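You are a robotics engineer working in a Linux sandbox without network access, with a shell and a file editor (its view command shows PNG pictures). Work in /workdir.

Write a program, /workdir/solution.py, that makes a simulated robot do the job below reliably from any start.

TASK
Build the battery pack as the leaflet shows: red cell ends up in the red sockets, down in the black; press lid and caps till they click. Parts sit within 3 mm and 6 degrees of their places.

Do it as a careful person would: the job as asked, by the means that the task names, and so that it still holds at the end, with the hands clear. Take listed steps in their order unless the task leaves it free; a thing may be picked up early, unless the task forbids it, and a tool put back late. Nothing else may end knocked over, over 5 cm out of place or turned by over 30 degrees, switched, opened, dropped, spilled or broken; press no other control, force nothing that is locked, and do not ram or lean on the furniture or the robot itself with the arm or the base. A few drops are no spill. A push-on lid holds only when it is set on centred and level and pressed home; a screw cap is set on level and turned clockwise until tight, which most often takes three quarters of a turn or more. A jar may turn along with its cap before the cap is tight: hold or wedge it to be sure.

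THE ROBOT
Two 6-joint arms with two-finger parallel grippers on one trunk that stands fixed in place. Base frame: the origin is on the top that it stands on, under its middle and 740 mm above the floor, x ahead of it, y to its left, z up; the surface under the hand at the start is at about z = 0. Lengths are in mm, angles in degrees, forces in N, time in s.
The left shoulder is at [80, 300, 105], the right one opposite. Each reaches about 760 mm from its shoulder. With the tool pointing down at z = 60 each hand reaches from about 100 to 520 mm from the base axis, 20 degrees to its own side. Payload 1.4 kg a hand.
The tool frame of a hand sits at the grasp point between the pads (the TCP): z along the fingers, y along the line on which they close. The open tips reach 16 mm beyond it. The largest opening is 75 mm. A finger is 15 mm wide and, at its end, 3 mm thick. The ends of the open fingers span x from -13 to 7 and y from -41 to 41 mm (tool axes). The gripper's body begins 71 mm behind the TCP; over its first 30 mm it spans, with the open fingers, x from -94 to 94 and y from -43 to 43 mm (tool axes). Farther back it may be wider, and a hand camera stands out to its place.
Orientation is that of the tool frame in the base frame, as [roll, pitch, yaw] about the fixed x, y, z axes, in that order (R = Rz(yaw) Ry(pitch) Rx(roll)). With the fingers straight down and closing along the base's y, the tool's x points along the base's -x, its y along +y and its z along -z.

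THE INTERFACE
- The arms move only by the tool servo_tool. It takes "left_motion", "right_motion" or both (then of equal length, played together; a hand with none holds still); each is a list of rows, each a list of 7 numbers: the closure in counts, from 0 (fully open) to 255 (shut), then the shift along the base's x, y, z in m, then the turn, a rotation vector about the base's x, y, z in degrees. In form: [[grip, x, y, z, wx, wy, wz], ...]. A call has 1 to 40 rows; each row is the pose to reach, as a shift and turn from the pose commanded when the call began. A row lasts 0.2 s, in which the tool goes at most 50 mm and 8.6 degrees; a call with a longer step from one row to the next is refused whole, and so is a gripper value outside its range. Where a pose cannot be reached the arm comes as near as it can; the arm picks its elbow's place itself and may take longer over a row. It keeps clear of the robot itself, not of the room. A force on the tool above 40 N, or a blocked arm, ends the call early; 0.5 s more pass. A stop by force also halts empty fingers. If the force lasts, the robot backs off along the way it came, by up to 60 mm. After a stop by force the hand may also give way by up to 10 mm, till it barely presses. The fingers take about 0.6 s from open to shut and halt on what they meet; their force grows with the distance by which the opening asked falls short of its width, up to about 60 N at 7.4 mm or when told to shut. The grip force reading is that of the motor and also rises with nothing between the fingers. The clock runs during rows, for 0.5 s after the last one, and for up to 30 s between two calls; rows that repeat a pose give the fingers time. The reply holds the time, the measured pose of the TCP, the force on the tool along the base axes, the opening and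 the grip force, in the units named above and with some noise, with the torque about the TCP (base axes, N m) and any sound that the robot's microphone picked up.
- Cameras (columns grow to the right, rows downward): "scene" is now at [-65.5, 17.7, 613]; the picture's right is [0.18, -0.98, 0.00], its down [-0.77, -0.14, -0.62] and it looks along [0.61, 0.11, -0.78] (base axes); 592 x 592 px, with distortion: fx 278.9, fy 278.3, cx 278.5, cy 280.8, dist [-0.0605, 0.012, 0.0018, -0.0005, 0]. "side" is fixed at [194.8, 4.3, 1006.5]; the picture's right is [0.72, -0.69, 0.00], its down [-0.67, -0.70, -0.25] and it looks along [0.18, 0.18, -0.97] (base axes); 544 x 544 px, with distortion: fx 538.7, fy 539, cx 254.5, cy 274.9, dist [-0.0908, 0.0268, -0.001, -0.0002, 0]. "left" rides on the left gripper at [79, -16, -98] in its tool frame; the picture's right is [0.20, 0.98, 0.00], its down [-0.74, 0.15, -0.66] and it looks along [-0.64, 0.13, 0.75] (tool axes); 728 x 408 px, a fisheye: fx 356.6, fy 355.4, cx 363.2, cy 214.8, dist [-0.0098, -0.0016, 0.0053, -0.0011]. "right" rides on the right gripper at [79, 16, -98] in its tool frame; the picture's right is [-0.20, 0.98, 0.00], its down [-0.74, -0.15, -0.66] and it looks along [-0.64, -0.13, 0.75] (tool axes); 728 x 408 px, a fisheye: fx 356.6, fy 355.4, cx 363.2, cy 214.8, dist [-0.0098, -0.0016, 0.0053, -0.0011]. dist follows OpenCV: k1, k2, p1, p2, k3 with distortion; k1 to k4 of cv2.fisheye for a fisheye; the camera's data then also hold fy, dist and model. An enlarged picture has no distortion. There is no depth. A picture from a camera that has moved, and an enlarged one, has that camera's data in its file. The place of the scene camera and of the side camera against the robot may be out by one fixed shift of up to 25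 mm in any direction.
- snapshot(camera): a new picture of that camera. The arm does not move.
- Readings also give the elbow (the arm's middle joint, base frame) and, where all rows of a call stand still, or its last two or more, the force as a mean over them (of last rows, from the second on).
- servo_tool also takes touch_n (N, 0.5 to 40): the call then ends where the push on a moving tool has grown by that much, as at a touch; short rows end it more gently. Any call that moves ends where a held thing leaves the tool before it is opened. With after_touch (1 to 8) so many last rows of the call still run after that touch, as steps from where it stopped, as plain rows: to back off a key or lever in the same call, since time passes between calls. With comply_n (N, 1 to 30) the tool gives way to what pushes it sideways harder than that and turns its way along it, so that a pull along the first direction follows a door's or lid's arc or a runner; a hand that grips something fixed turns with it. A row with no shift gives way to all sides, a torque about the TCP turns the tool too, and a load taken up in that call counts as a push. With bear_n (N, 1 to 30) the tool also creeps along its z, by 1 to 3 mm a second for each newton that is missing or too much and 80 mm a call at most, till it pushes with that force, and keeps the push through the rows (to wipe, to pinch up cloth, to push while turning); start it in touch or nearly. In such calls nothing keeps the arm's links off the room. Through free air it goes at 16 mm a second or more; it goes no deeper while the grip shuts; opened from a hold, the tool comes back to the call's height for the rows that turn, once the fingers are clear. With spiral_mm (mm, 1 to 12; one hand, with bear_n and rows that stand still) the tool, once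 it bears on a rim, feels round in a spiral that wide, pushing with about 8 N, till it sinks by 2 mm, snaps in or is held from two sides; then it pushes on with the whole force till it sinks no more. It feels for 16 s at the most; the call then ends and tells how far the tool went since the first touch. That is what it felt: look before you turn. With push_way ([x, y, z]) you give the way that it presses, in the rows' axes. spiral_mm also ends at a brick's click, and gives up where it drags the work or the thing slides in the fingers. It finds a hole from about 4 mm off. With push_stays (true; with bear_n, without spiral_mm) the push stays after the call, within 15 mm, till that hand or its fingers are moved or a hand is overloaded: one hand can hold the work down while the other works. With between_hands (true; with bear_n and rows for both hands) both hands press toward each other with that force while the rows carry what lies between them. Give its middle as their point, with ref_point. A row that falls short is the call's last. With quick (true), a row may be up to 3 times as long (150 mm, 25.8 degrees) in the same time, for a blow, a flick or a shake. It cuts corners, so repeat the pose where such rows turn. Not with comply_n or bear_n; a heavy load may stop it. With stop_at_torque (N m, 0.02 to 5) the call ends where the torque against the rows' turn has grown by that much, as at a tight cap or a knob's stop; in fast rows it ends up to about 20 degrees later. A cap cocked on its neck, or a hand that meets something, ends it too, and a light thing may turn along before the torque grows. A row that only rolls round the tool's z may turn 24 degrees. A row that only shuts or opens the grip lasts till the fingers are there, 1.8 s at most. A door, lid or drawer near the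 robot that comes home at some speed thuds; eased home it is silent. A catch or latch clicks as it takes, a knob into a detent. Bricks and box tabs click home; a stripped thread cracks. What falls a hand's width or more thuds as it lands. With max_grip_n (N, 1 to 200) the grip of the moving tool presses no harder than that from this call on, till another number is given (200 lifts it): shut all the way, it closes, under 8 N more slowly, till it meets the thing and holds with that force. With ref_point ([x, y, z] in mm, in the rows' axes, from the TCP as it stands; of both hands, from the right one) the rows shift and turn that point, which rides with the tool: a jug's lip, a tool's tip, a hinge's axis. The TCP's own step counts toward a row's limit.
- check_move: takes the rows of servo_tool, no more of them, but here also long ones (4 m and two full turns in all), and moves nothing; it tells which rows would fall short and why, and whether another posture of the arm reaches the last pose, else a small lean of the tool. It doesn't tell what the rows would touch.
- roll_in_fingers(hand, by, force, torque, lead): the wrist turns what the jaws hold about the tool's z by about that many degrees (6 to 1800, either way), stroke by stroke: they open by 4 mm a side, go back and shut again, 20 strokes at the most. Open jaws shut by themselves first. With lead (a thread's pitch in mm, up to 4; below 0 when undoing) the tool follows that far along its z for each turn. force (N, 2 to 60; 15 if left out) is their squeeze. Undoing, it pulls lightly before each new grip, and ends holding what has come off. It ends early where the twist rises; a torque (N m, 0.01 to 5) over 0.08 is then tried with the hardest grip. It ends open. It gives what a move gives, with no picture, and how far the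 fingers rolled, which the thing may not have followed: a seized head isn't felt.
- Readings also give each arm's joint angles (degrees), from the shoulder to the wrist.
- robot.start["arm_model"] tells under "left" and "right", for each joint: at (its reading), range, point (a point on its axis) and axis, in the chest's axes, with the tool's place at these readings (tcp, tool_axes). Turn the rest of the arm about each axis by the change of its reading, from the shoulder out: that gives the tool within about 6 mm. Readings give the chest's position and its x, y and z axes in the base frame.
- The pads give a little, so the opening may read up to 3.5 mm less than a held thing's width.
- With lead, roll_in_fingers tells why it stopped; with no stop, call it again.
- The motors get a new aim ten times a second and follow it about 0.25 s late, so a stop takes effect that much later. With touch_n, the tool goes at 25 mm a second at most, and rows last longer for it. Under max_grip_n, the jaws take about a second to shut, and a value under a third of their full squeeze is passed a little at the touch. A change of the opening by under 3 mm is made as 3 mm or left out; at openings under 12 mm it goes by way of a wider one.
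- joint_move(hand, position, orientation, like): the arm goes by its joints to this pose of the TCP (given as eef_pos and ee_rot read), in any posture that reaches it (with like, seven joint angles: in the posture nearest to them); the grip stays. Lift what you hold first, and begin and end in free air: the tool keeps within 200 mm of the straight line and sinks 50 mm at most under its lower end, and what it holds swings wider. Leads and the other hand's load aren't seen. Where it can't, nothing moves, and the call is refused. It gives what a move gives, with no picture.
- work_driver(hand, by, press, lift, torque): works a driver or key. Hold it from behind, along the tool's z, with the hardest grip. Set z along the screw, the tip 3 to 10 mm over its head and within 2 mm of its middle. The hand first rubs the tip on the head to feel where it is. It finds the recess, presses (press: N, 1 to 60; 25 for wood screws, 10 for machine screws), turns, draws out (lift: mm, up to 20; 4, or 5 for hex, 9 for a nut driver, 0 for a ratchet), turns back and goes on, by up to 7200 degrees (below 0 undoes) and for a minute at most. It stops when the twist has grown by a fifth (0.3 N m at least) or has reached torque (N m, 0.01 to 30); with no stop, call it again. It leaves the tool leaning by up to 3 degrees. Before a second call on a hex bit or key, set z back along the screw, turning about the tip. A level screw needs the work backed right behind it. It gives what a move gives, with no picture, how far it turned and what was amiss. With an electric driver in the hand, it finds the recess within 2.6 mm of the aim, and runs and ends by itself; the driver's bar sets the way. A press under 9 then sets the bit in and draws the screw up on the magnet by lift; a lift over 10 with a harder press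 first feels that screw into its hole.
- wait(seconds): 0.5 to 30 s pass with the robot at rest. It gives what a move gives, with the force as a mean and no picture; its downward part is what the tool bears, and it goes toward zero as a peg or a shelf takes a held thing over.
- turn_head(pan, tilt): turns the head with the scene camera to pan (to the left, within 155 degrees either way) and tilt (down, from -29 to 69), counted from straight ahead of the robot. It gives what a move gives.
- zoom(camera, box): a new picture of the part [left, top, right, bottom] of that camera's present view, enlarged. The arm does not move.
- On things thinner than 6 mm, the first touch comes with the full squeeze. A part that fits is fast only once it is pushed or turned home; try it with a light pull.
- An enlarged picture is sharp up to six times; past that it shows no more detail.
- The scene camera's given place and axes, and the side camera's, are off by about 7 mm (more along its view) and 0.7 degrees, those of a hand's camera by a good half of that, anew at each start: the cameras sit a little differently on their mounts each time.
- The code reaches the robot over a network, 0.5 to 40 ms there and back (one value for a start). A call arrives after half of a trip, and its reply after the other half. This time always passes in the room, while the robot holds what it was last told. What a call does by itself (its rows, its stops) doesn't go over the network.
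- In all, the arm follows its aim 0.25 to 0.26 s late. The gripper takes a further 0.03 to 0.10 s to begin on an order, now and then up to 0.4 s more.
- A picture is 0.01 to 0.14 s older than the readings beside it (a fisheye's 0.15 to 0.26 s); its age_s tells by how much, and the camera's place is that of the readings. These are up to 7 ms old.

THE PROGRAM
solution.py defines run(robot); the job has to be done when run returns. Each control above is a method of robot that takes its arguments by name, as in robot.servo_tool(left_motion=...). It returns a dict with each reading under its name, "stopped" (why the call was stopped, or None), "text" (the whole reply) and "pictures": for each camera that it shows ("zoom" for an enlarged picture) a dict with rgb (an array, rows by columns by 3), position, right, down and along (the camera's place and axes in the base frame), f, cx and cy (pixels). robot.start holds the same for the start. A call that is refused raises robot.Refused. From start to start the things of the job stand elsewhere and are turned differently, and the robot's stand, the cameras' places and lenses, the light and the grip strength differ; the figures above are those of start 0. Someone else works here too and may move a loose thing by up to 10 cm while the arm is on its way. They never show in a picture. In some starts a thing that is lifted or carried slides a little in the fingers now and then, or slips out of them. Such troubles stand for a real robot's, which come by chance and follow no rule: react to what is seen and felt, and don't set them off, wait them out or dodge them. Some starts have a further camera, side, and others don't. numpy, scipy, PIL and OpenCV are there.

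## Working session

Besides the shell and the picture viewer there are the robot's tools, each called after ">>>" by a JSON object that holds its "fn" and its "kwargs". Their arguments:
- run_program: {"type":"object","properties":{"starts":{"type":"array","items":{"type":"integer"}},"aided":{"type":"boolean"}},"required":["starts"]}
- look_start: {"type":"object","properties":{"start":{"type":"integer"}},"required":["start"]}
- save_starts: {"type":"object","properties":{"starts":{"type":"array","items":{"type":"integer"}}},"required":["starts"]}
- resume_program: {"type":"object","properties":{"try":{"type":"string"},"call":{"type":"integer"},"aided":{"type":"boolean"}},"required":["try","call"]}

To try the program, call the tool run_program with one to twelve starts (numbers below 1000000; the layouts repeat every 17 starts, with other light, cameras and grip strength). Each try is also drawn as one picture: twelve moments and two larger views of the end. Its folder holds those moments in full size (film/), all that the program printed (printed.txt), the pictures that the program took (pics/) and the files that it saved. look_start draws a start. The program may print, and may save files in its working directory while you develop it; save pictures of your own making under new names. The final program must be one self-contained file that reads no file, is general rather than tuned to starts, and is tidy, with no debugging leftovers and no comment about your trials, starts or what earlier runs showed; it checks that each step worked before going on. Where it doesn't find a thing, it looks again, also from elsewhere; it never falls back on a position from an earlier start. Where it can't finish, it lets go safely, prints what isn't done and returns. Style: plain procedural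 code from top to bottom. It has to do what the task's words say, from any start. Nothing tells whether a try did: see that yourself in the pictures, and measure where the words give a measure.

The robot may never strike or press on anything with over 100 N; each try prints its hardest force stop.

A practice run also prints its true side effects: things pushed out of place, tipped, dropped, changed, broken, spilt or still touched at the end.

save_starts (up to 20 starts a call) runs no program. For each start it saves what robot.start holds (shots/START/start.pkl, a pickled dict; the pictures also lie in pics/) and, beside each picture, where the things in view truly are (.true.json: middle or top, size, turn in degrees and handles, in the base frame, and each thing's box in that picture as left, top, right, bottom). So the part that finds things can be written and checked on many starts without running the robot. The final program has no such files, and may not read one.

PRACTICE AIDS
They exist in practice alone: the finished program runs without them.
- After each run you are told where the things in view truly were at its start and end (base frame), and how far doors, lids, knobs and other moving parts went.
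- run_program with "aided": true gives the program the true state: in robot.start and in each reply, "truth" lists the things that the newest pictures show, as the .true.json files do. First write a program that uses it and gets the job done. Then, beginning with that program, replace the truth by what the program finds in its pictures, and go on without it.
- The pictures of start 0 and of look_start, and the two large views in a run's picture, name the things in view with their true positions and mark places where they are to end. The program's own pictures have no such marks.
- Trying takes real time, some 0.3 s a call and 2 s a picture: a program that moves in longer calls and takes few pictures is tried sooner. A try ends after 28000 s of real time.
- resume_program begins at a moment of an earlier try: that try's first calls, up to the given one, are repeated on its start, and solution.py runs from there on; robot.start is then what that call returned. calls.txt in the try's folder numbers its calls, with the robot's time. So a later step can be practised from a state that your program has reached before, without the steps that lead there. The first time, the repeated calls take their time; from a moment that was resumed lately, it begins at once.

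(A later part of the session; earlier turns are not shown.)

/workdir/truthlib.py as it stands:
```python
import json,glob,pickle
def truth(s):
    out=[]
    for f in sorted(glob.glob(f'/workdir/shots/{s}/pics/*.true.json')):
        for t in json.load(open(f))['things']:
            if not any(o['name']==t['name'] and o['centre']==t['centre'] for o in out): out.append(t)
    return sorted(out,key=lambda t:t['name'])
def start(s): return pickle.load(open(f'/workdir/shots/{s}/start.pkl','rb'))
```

View /workdir/runs/002_start0/pics/004_zoom.png

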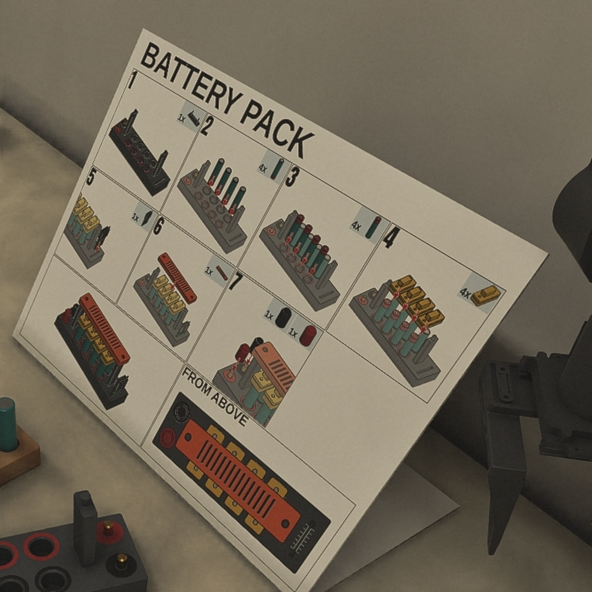

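View /workdir/runs/002_start0/pics/005_zoom.png

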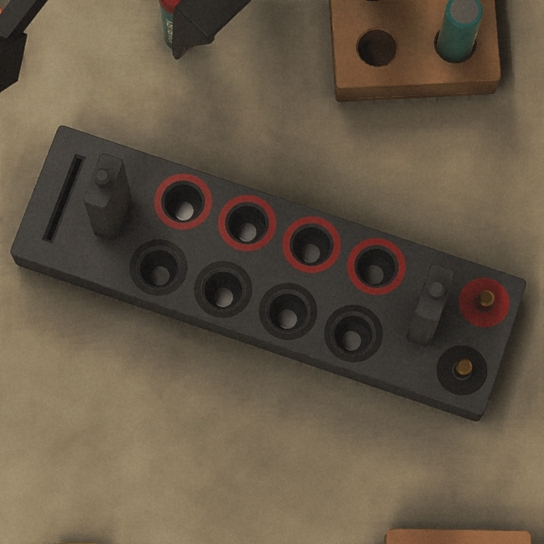

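View /workdir/runs/002_start0/pics/006_zoom.png

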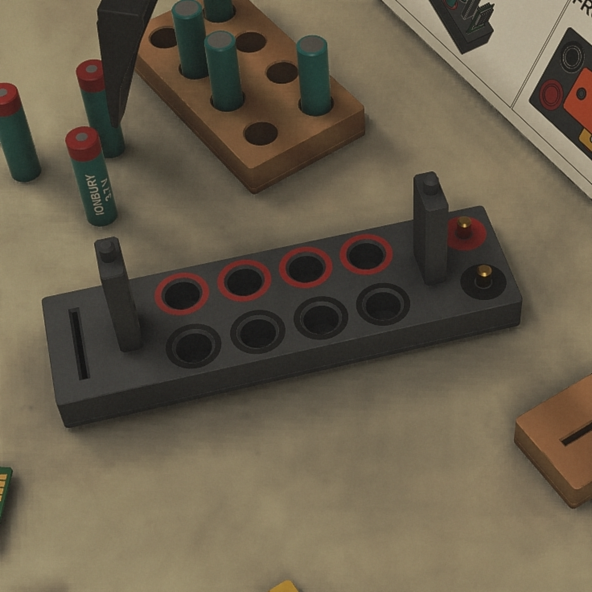

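View /workdir/runs/002_start0/film.png

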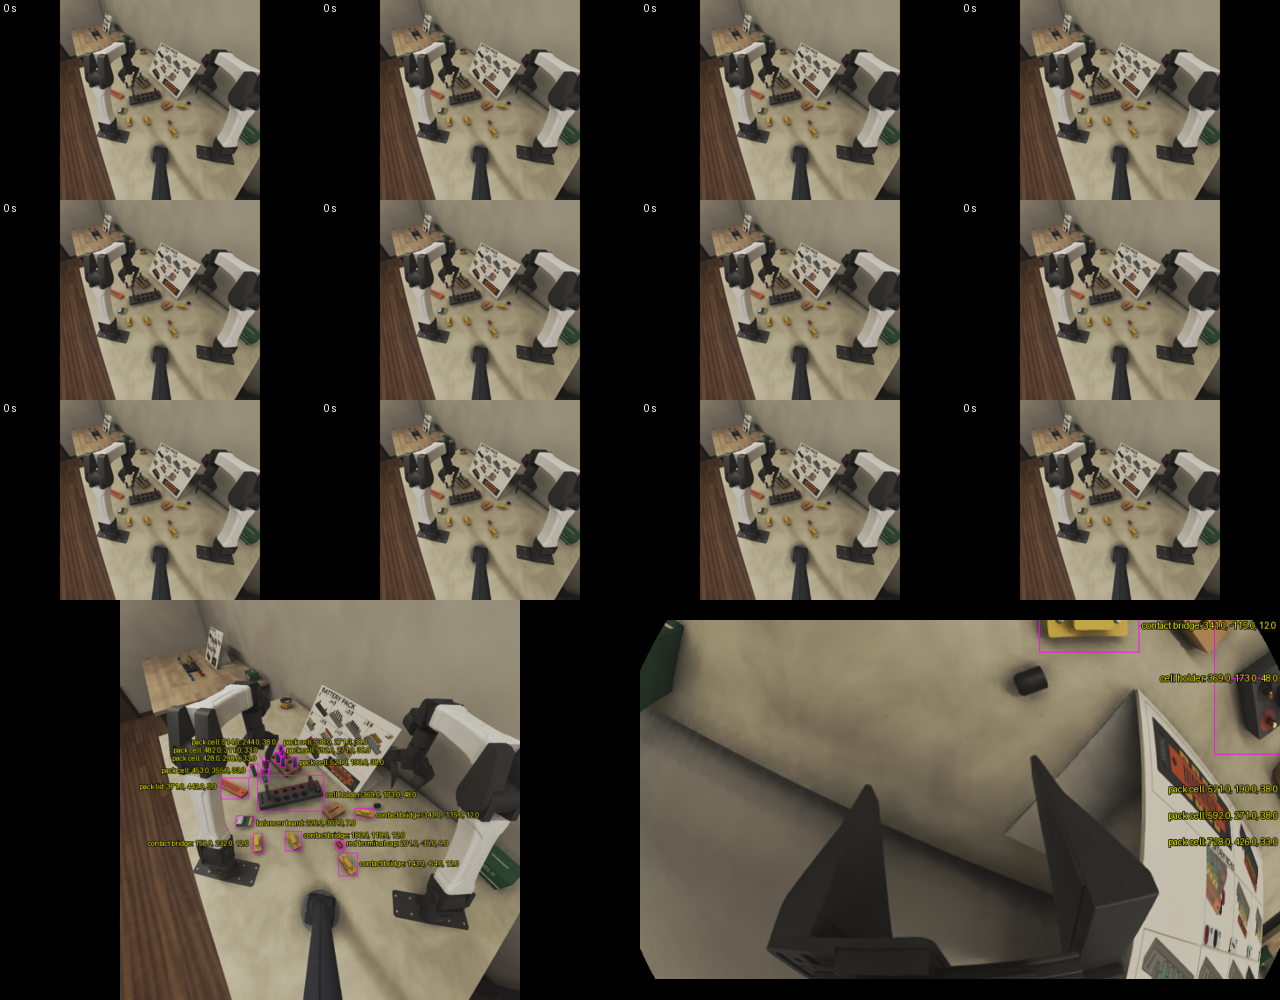

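```bash
cd /workdir; cat > solution.py <<'E'
import numpy as np, cv2
def run(robot):
    def z(cam,x,y,s):
        return robot.zoom(camera=cam,box=[x-s//2,y-s//2,x+s//2,y+s//2])['pictures']['zoom']['rgb']
    ims=[z('side',x,y,76) for x,y in [(445,125),(450,180),(455,245),(460,315),(410,150),(410,205),(410,270),(382,300)]]
    ims=[np.rot90(i) for i in ims]
    cv2.imwrite('leaf.png',np.vstack([np.hstack(ims[:4]),np.hstack(ims[4:])])[:,:,::-1])
    ims=[z('side',x,y,60) for x,y in [(158,285),(210,372),(276,428),(395,405),(313,365),(215,268)]]
    cv2.imwrite('parts.png',np.vstack([np.hstack(ims[:3]),np.hstack(ims[3:])])[:,:,::-1])
    ims=[z('scene',x,y,50) for x,y in [(184,328),(256,356),(325,361),(370,310),(316,311),(170,278)]]
    cv2.imwrite('parts2.png',np.vstack([np.hstack(ims[:3]),np.hstack(ims[3:])])[:,:,::-1])
E
```

```text
(no output)
```

>>> {"fn": "run_program", "kwargs": {"starts": [0], "aided": true}}

```text
start 0: the program ran to its end; ended at 1 s after 20 calls; force stops 0; side effects: none; picture: runs/003_start0/film.png
truly, at the start (base frame, mm): cell holder middle [369.0, 173.0, 48.0], turned 117.0 degrees; pack cell middle [728.0, 426.0, 33.0], turned -130.0 degrees; pack cell middle [453.0, 355.0, 33.0], turned 53.0 degrees; pack cell middle [428.0, 298.0, 33.0], turned -42.0 degrees; pack cell middle [482.0, 311.0, 33.0], turned 83.0 degrees; pack cell middle [592.0, 271.0, 38.0], turned -131.0 degrees; pack cell middle [538.0, 271.0, 38.0], turned -131.0 degrees; pack cell middle [514.0, 244.0, 38.0], turned -131.0 degrees; pack cell middle [521.0, 190.0, 38.0], turned -131.0 degrees; contact bridge middle [341.0, -115.0, 12.0], turned -4.0 degrees; contact bridge middle [158.0, 232.0, 12.0], turned 112.0 degrees; contact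 bridge middle [186.0, 118.0, 12.0], turned -44.0 degrees; contact bridge middle [143.0, -64.0, 12.0], turned 130.0 degrees; balancer board middle [226.0, 307.0, 7.0], turned 99.0 degrees; pack lid middle [371.0, 442.0, 5.0], turned 72.0 degrees; red terminal cap middle [201.0, -35.0, 9.0], turned -48.0 degrees
truly, at the end (base frame, mm): cell holder middle [369.0, 173.0, 48.0], turned 117.0 degrees; pack cell middle [728.0, 426.0, 33.0], turned -130.0 degrees; pack cell middle [453.0, 355.0, 33.0], turned 53.0 degrees; pack cell middle [428.0, 298.0, 33.0], turned -42.0 degrees; pack cell middle [482.0, 311.0, 33.0], turned 83.0 degrees; pack cell middle [592.0, 271.0, 38.0], turned -131.0 degrees; pack cell middle [538.0, 271.0, 38.0], turned -131.0 degrees; pack cell middle [514.0, 244.0, 38.0], turned -131.0 degrees; pack cell middle [521.0, 190.0, 38.0], turned -131.0 degrees; contact bridge middle [341.0, -115.0, 12.0], turned -4.0 degrees; contact bridge middle [158.0, 232.0, 12.0], turned 112.0 degrees; contact bridge middle [186.0, 118.0, 12.0], turned -44.0 degrees; contact bridge middle [143.0, -64.0, 12.0], turned 130.0 degrees; balancer board middle [226.0, 307.0, 7.0], turned 99.0 degrees; pack lid middle [371.0, 442.0, 5.0], turned 72.0 degrees; red terminal cap middle [201.0, -35.0, 9.0], turned -48.0 degrees
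```

View /workdir/runs/003_start0/leaf.png

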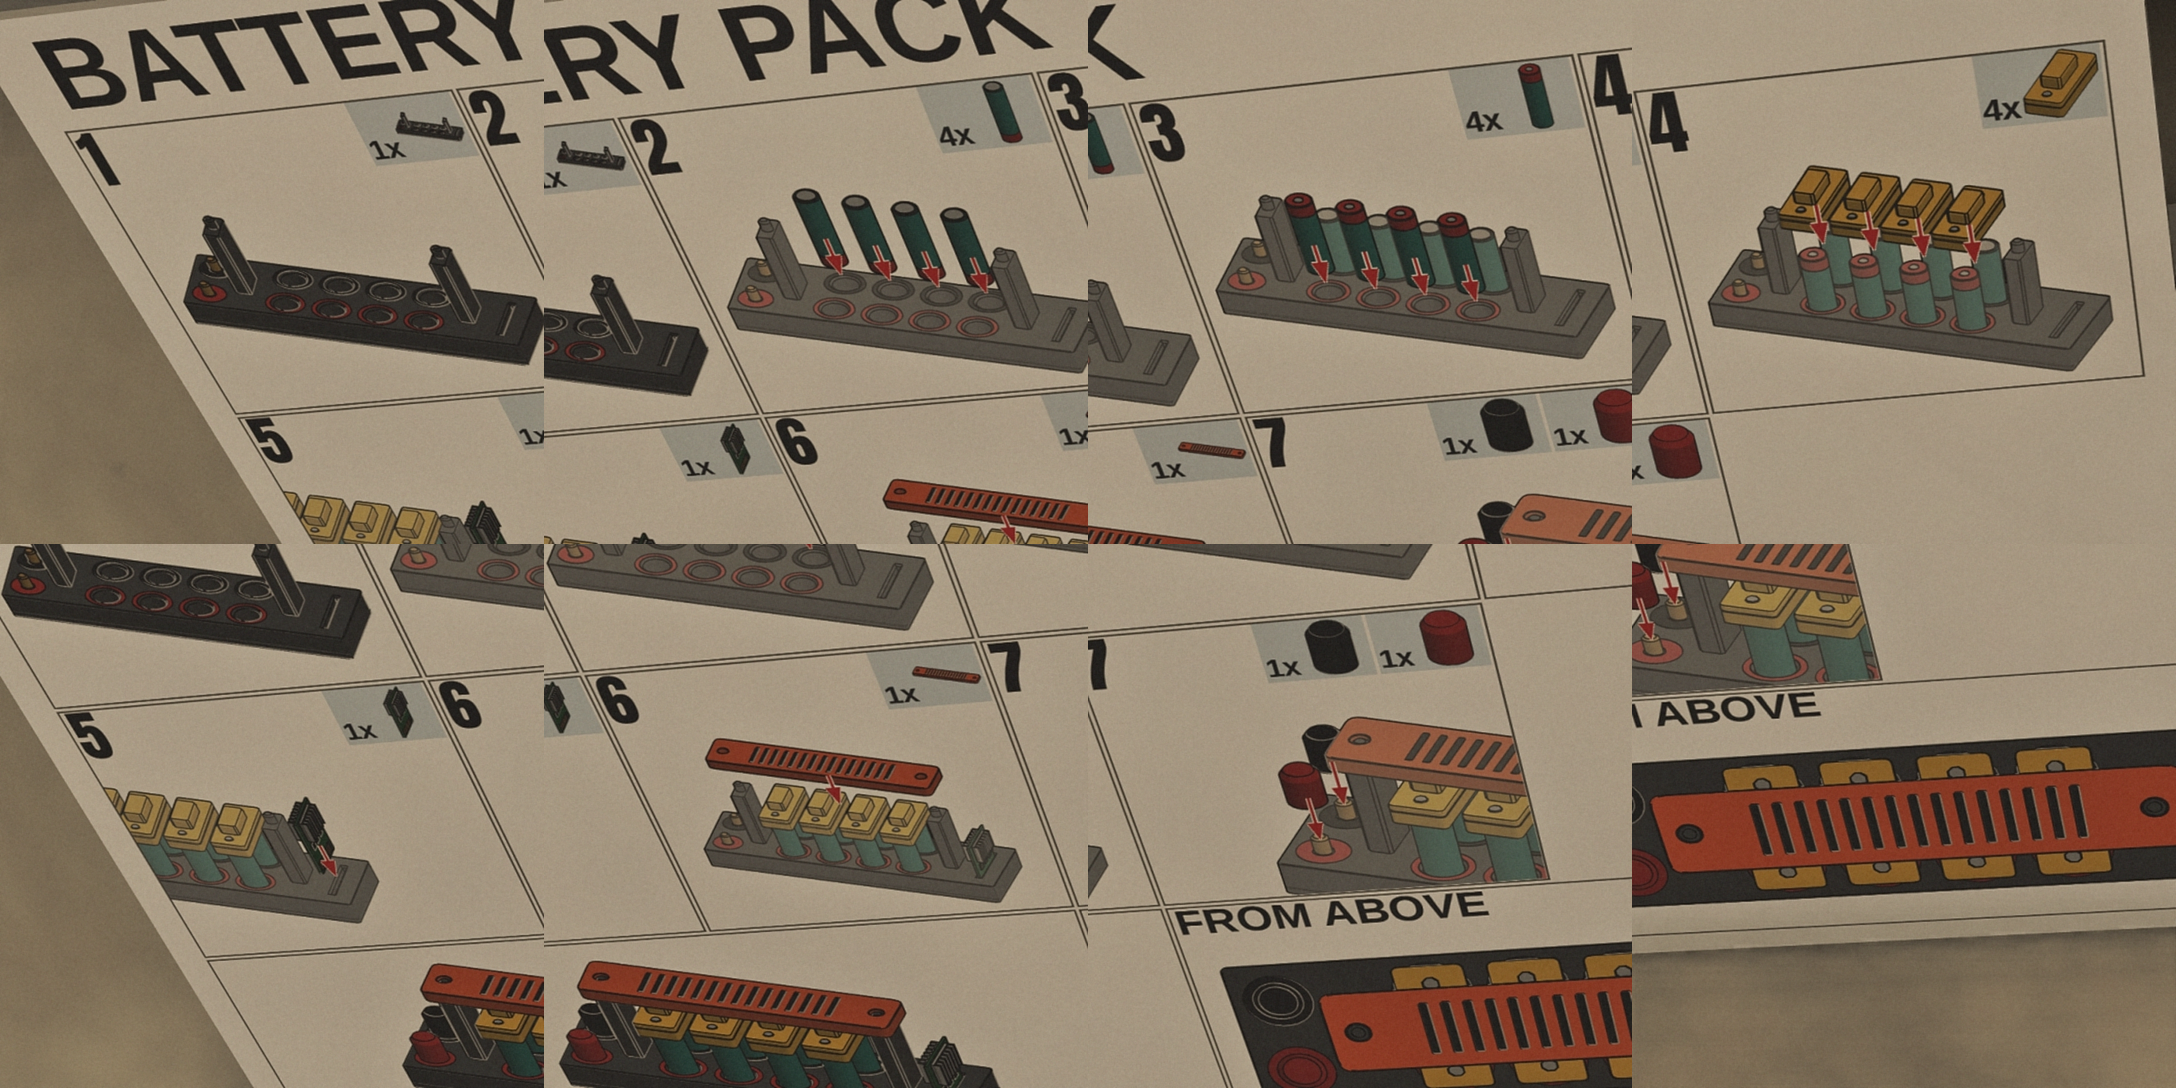

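View /workdir/runs/003_start0/parts.png

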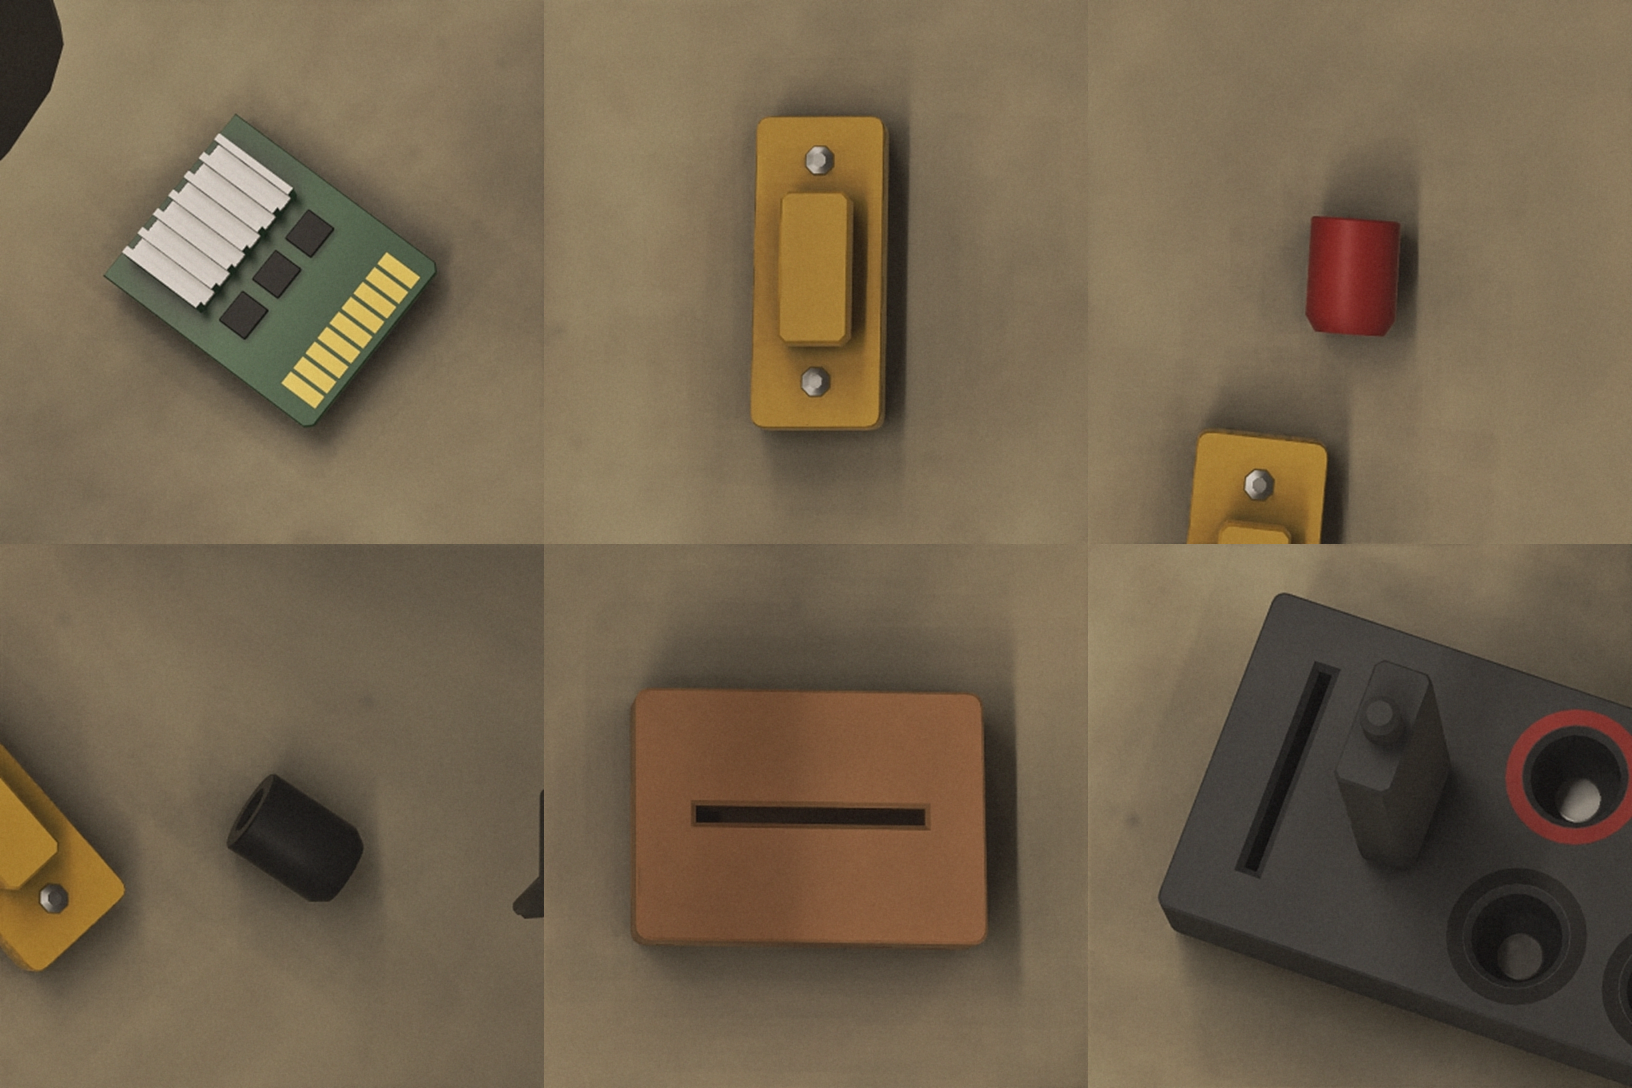

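View /workdir/runs/003_start0/parts2.png

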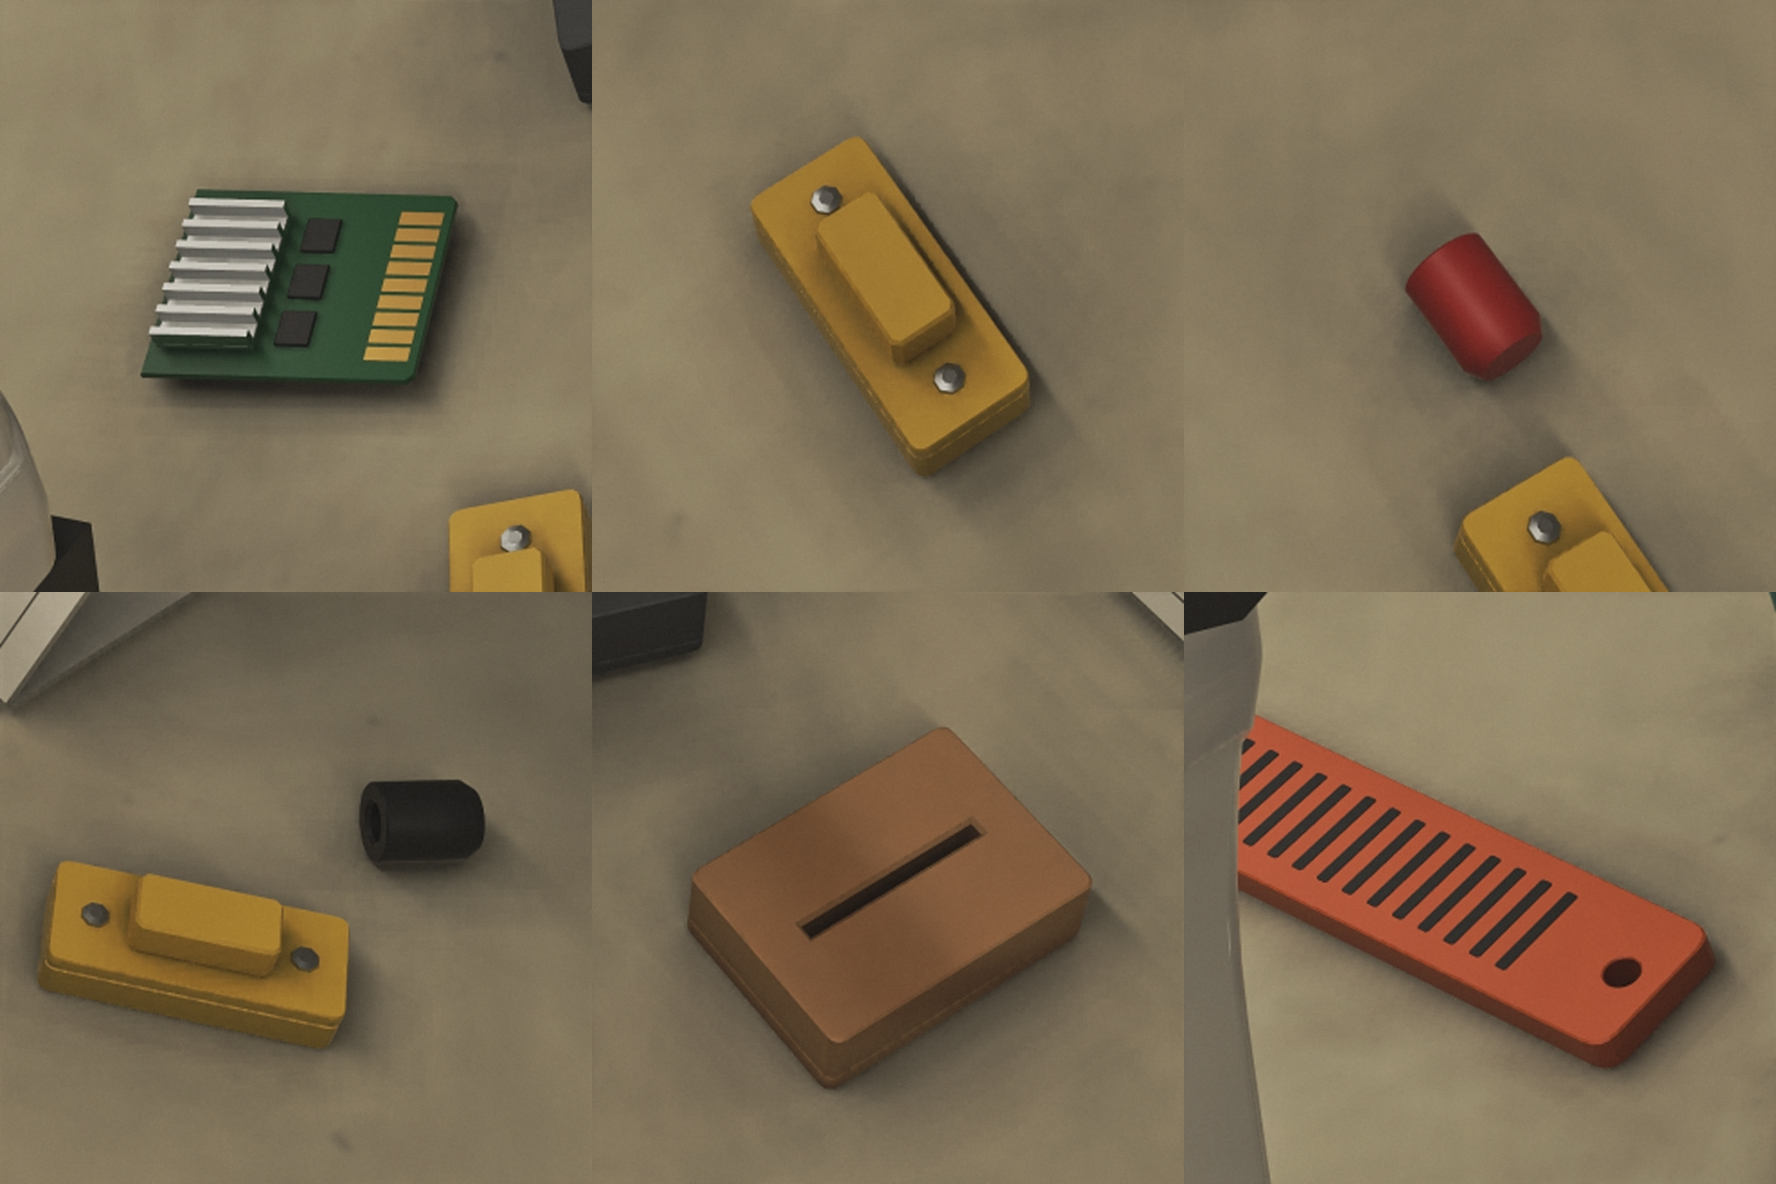

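```bash
cd /workdir; python3 -c "
from truthlib import *
import numpy as np, cv2
ims=[]
for s in range(1,17):
    im=start(s)['pictures']['side']['rgb'].copy()
    cv2.putText(im,str(s),(5,30),0,1,(255,255,0),2)
    ims.append(cv2.resize(im,(544,544)))
for k in range(2):
    cv2.imwrite(f'/tmp/side{k}.png',np.vstack([np.hstack(ims[8*k+4*i:8*k+4*i+4]) for i in range(2)])[:,:,::-1])
for s in range(17): print(s,{k:(p['rgb'].shape,p['f']) for k,p in start(s)['pictures'].items()})
"
```

```text
0 {'scene': ((592, 592, 3), 278.9), 'right': ((408, 728, 3), 356.6), 'left': ((408, 728, 3), 356.6), 'side': ((544, 544, 3), 538.7)}
1 {'scene': ((592, 592, 3), 286.6), 'right': ((408, 728, 3), 356.6), 'left': ((408, 728, 3), 356.6), 'side': ((544, 544, 3), 457.5)}
2 {'scene': ((592, 592, 3), 258.0), 'right': ((408, 728, 3), 356.6), 'left': ((408, 728, 3), 356.6), 'side': ((544, 544, 3), 511.5)}
3 {'scene': ((592, 592, 3), 275.9), 'right': ((408, 728, 3), 356.6), 'left': ((408, 728, 3), 356.6), 'side': ((544, 544, 3), 660.1)}
4 {'scene': ((592, 592, 3), 292.1), 'right': ((408, 728, 3), 356.6), 'left': ((408, 728, 3), 356.6), 'side': ((544, 544, 3), 473.3)}
5 {'scene': ((592, 592, 3), 286.5), 'right': ((408, 728, 3), 356.6), 'left': ((408, 728, 3), 356.6), 'side': ((544, 544, 3), 501.8)}
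6 {'scene': ((592, 592, 3), 317.5), 'right': ((408, 728, 3), 356.6), 'left': ((408, 728, 3), 356.6), 'side': ((544, 544, 3), 488.2)}
7 {'scene': ((592, 592, 3), 348.7), 'right': ((408, 728, 3), 356.6), 'left': ((408, 728, 3), 356.6), 'side': ((544, 544, 3), 483.4)}
8 {'scene': ((592, 592, 3), 301.6), 'right': ((408, 728, 3), 356.6), 'left': ((408, 728, 3), 356.6), 'side': ((544, 544, 3), 440.1)}
9 {'scene': ((592, 592, 3), 295.1), 'right': ((408, 728, 3), 356.6), 'left': ((408, 728, 3), 356.6), 'side': ((544, 544, 3), 423.9)}
10 {'scene': ((592, 592, 3), 268.9), 'right': ((408, 728, 3), 356.6), 'left': ((408, 728, 3), 356.6), 'side': ((544, 544, 3), 527.5)}
11 {'scene': ((592, 592, 3), 317.8), 'right': ((408, 728, 3), 356.6), 'left': ((408, 728, 3), 356.6), 'side': ((544, 544, 3), 484.1)}
12 {'scene': ((592, 592, 3), 313.6), 'right': ((408, 728, 3), 356.6), 'left': ((408, 728, 3), 356.6), 'side': ((544, 544, 3), 509.9)}
13 {'scene': ((592, 592, 3), 323.9), 'right': ((408, 728, 3), 356.6), 'left': ((408, 728, 3), 356.6), 'side': ((544, 544, 3), 506.6)}
14 {'scene': ((592, 592, 3), 300.3), 'right': ((408, 728, 3), 356.6), 'left': ((408, 728, 3), 356.6), 'side': ((544, 544, 3), 670.4)}
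15 {'scene': ((592, 592, 3), 284.1), 'right': ((408, 728, 3), 356.6), 'left': ((408, 728, 3), 356.6), 'side': ((544, 544, 3), 579.2)}
16 {'scene': ((592, 592, 3), 325.6), 'right': ((408, 728, 3), 356.6), 'left': ((408, 728, 3), 356.6), 'side': ((544, 544, 3), 507.7)}
```

View /tmp/side0.png

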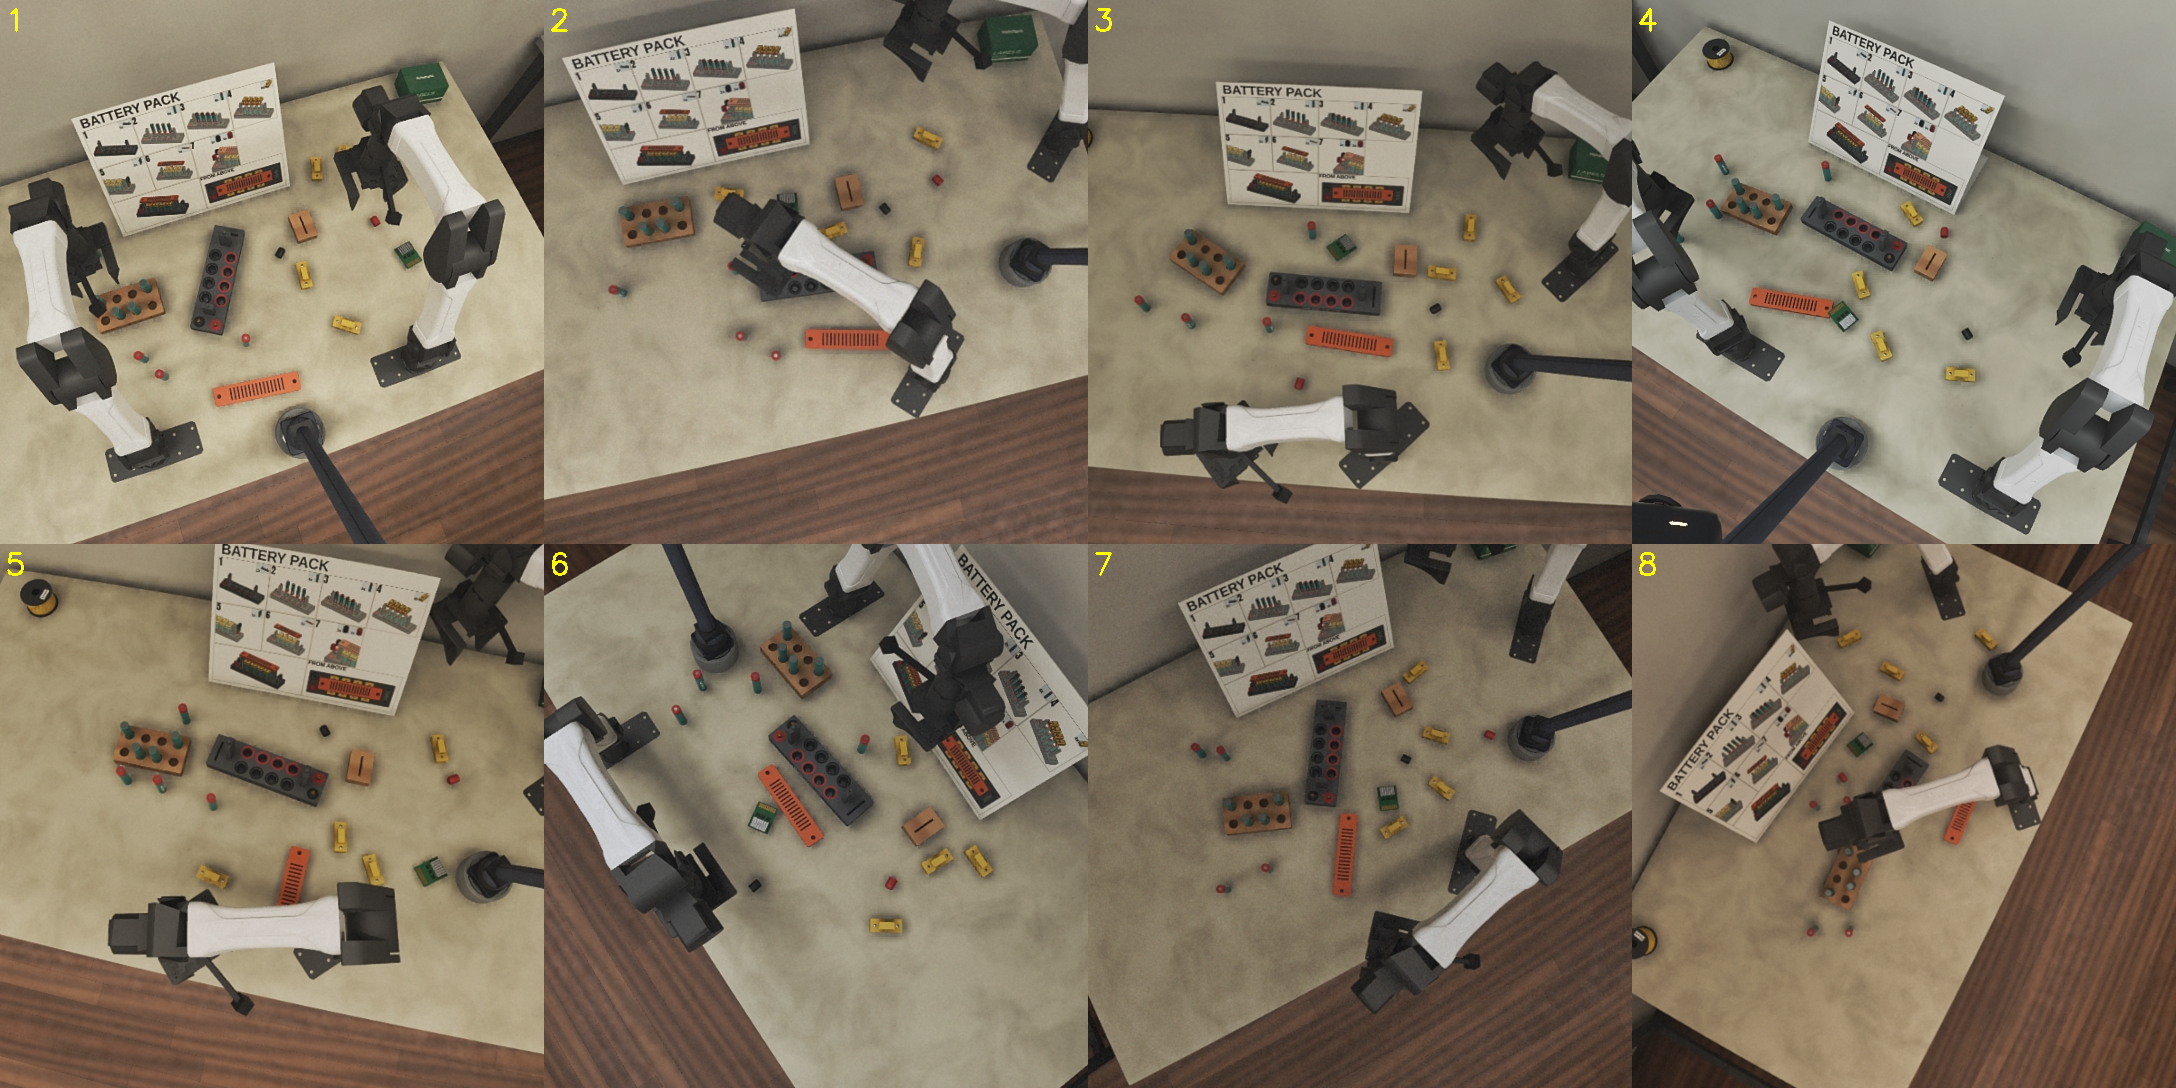

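View /tmp/side1.png

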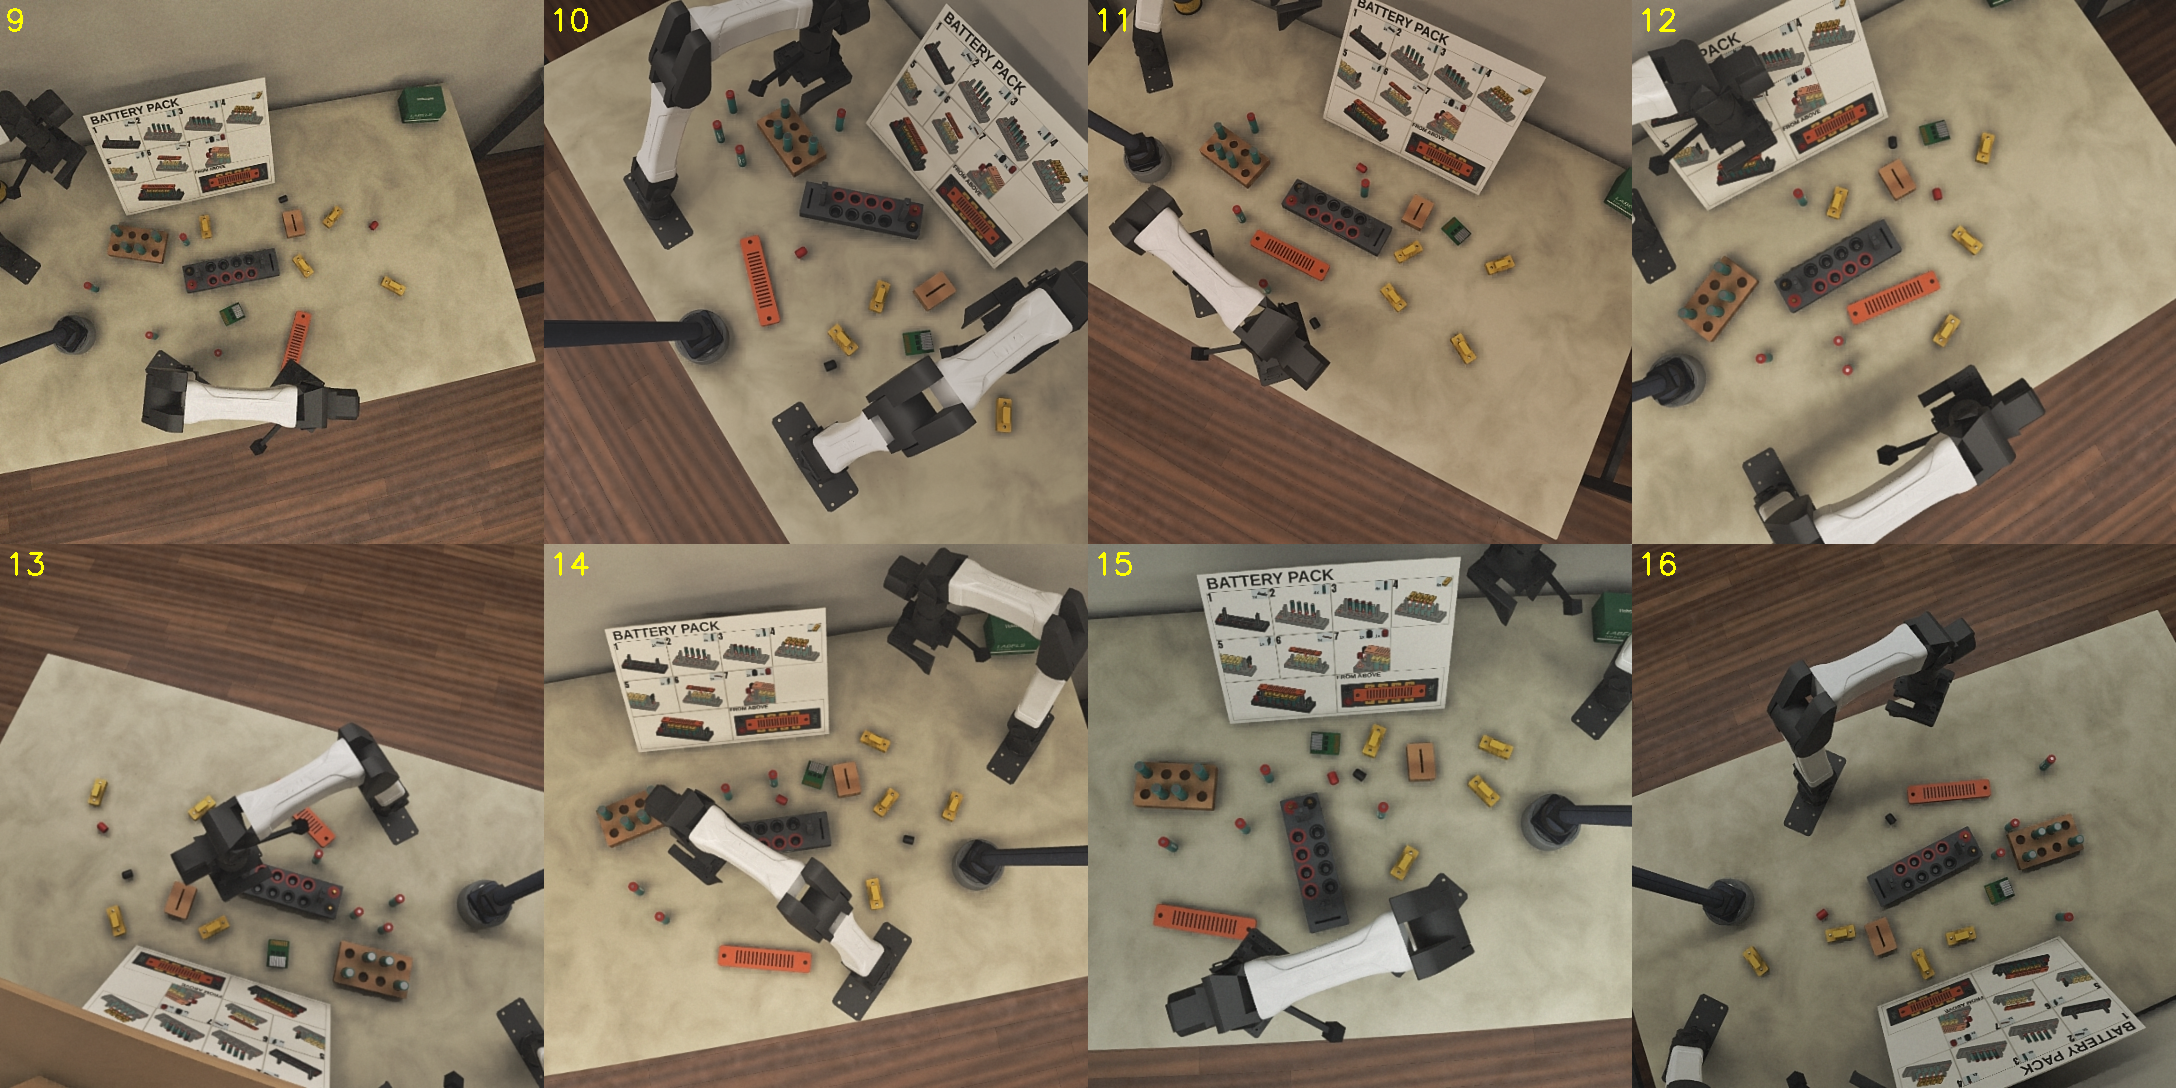

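```bash
cd /workdir; mkdir -p dev; cat > solution.py <<'E'
import numpy as np, cv2, time, os, sys
def run(robot):
    print(os.getcwd(), os.path.exists('/workdir/truthlib.py'), os.cpu_count())
    print(robot.start.keys())
    def show(tag,r,t):
        print('---',tag,round(time.time()-t,2),list(r.get('pictures',{}).keys()),[k for k in r.keys() if k not in robot.start]); print(r['text'])
    t=time.time(); r=robot.servo_tool(left_motion=[[0,0,0,0,0,0,0]]); show('still',r,t)
    t=time.time(); r=robot.servo_tool(left_motion=[[0,0,-0.01*i,0.002*i,0,0,0] for i in range(1,11)]); show('move',r,t)
    t=time.time(); r=robot.check_move(left_motion=[[0,0,0,0.3,0,0,0]]); show('check',r,t)
    t=time.time(); r=robot.wait(seconds=1); show('wait',r,t)
    t=time.time(); r=robot.snapshot(camera='left'); show('snap',r,t)
    t=time.time(); r=robot.zoom(camera='left',box=[200,0,500,300]); show('zoom',r,t)
    t=time.time(); r=robot.turn_head(pan=20,tilt=60); show('head',r,t)
    t=time.time(); r=robot.joint_move(hand='left',position=[350,250,150],orientation=[180,0,180]); show('jm',r,t)
    t=time.time(); r=robot.snapshot(camera='scene'); show('snap',r,t)
    t=time.time(); a=np.random.rand(1000,1000); a@a; print(time.time()-t)
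    t=time.time(); s=0
    for i in range(3000000): s+=i
    print(time.time()-t)
E
```

```text
(no output)
```

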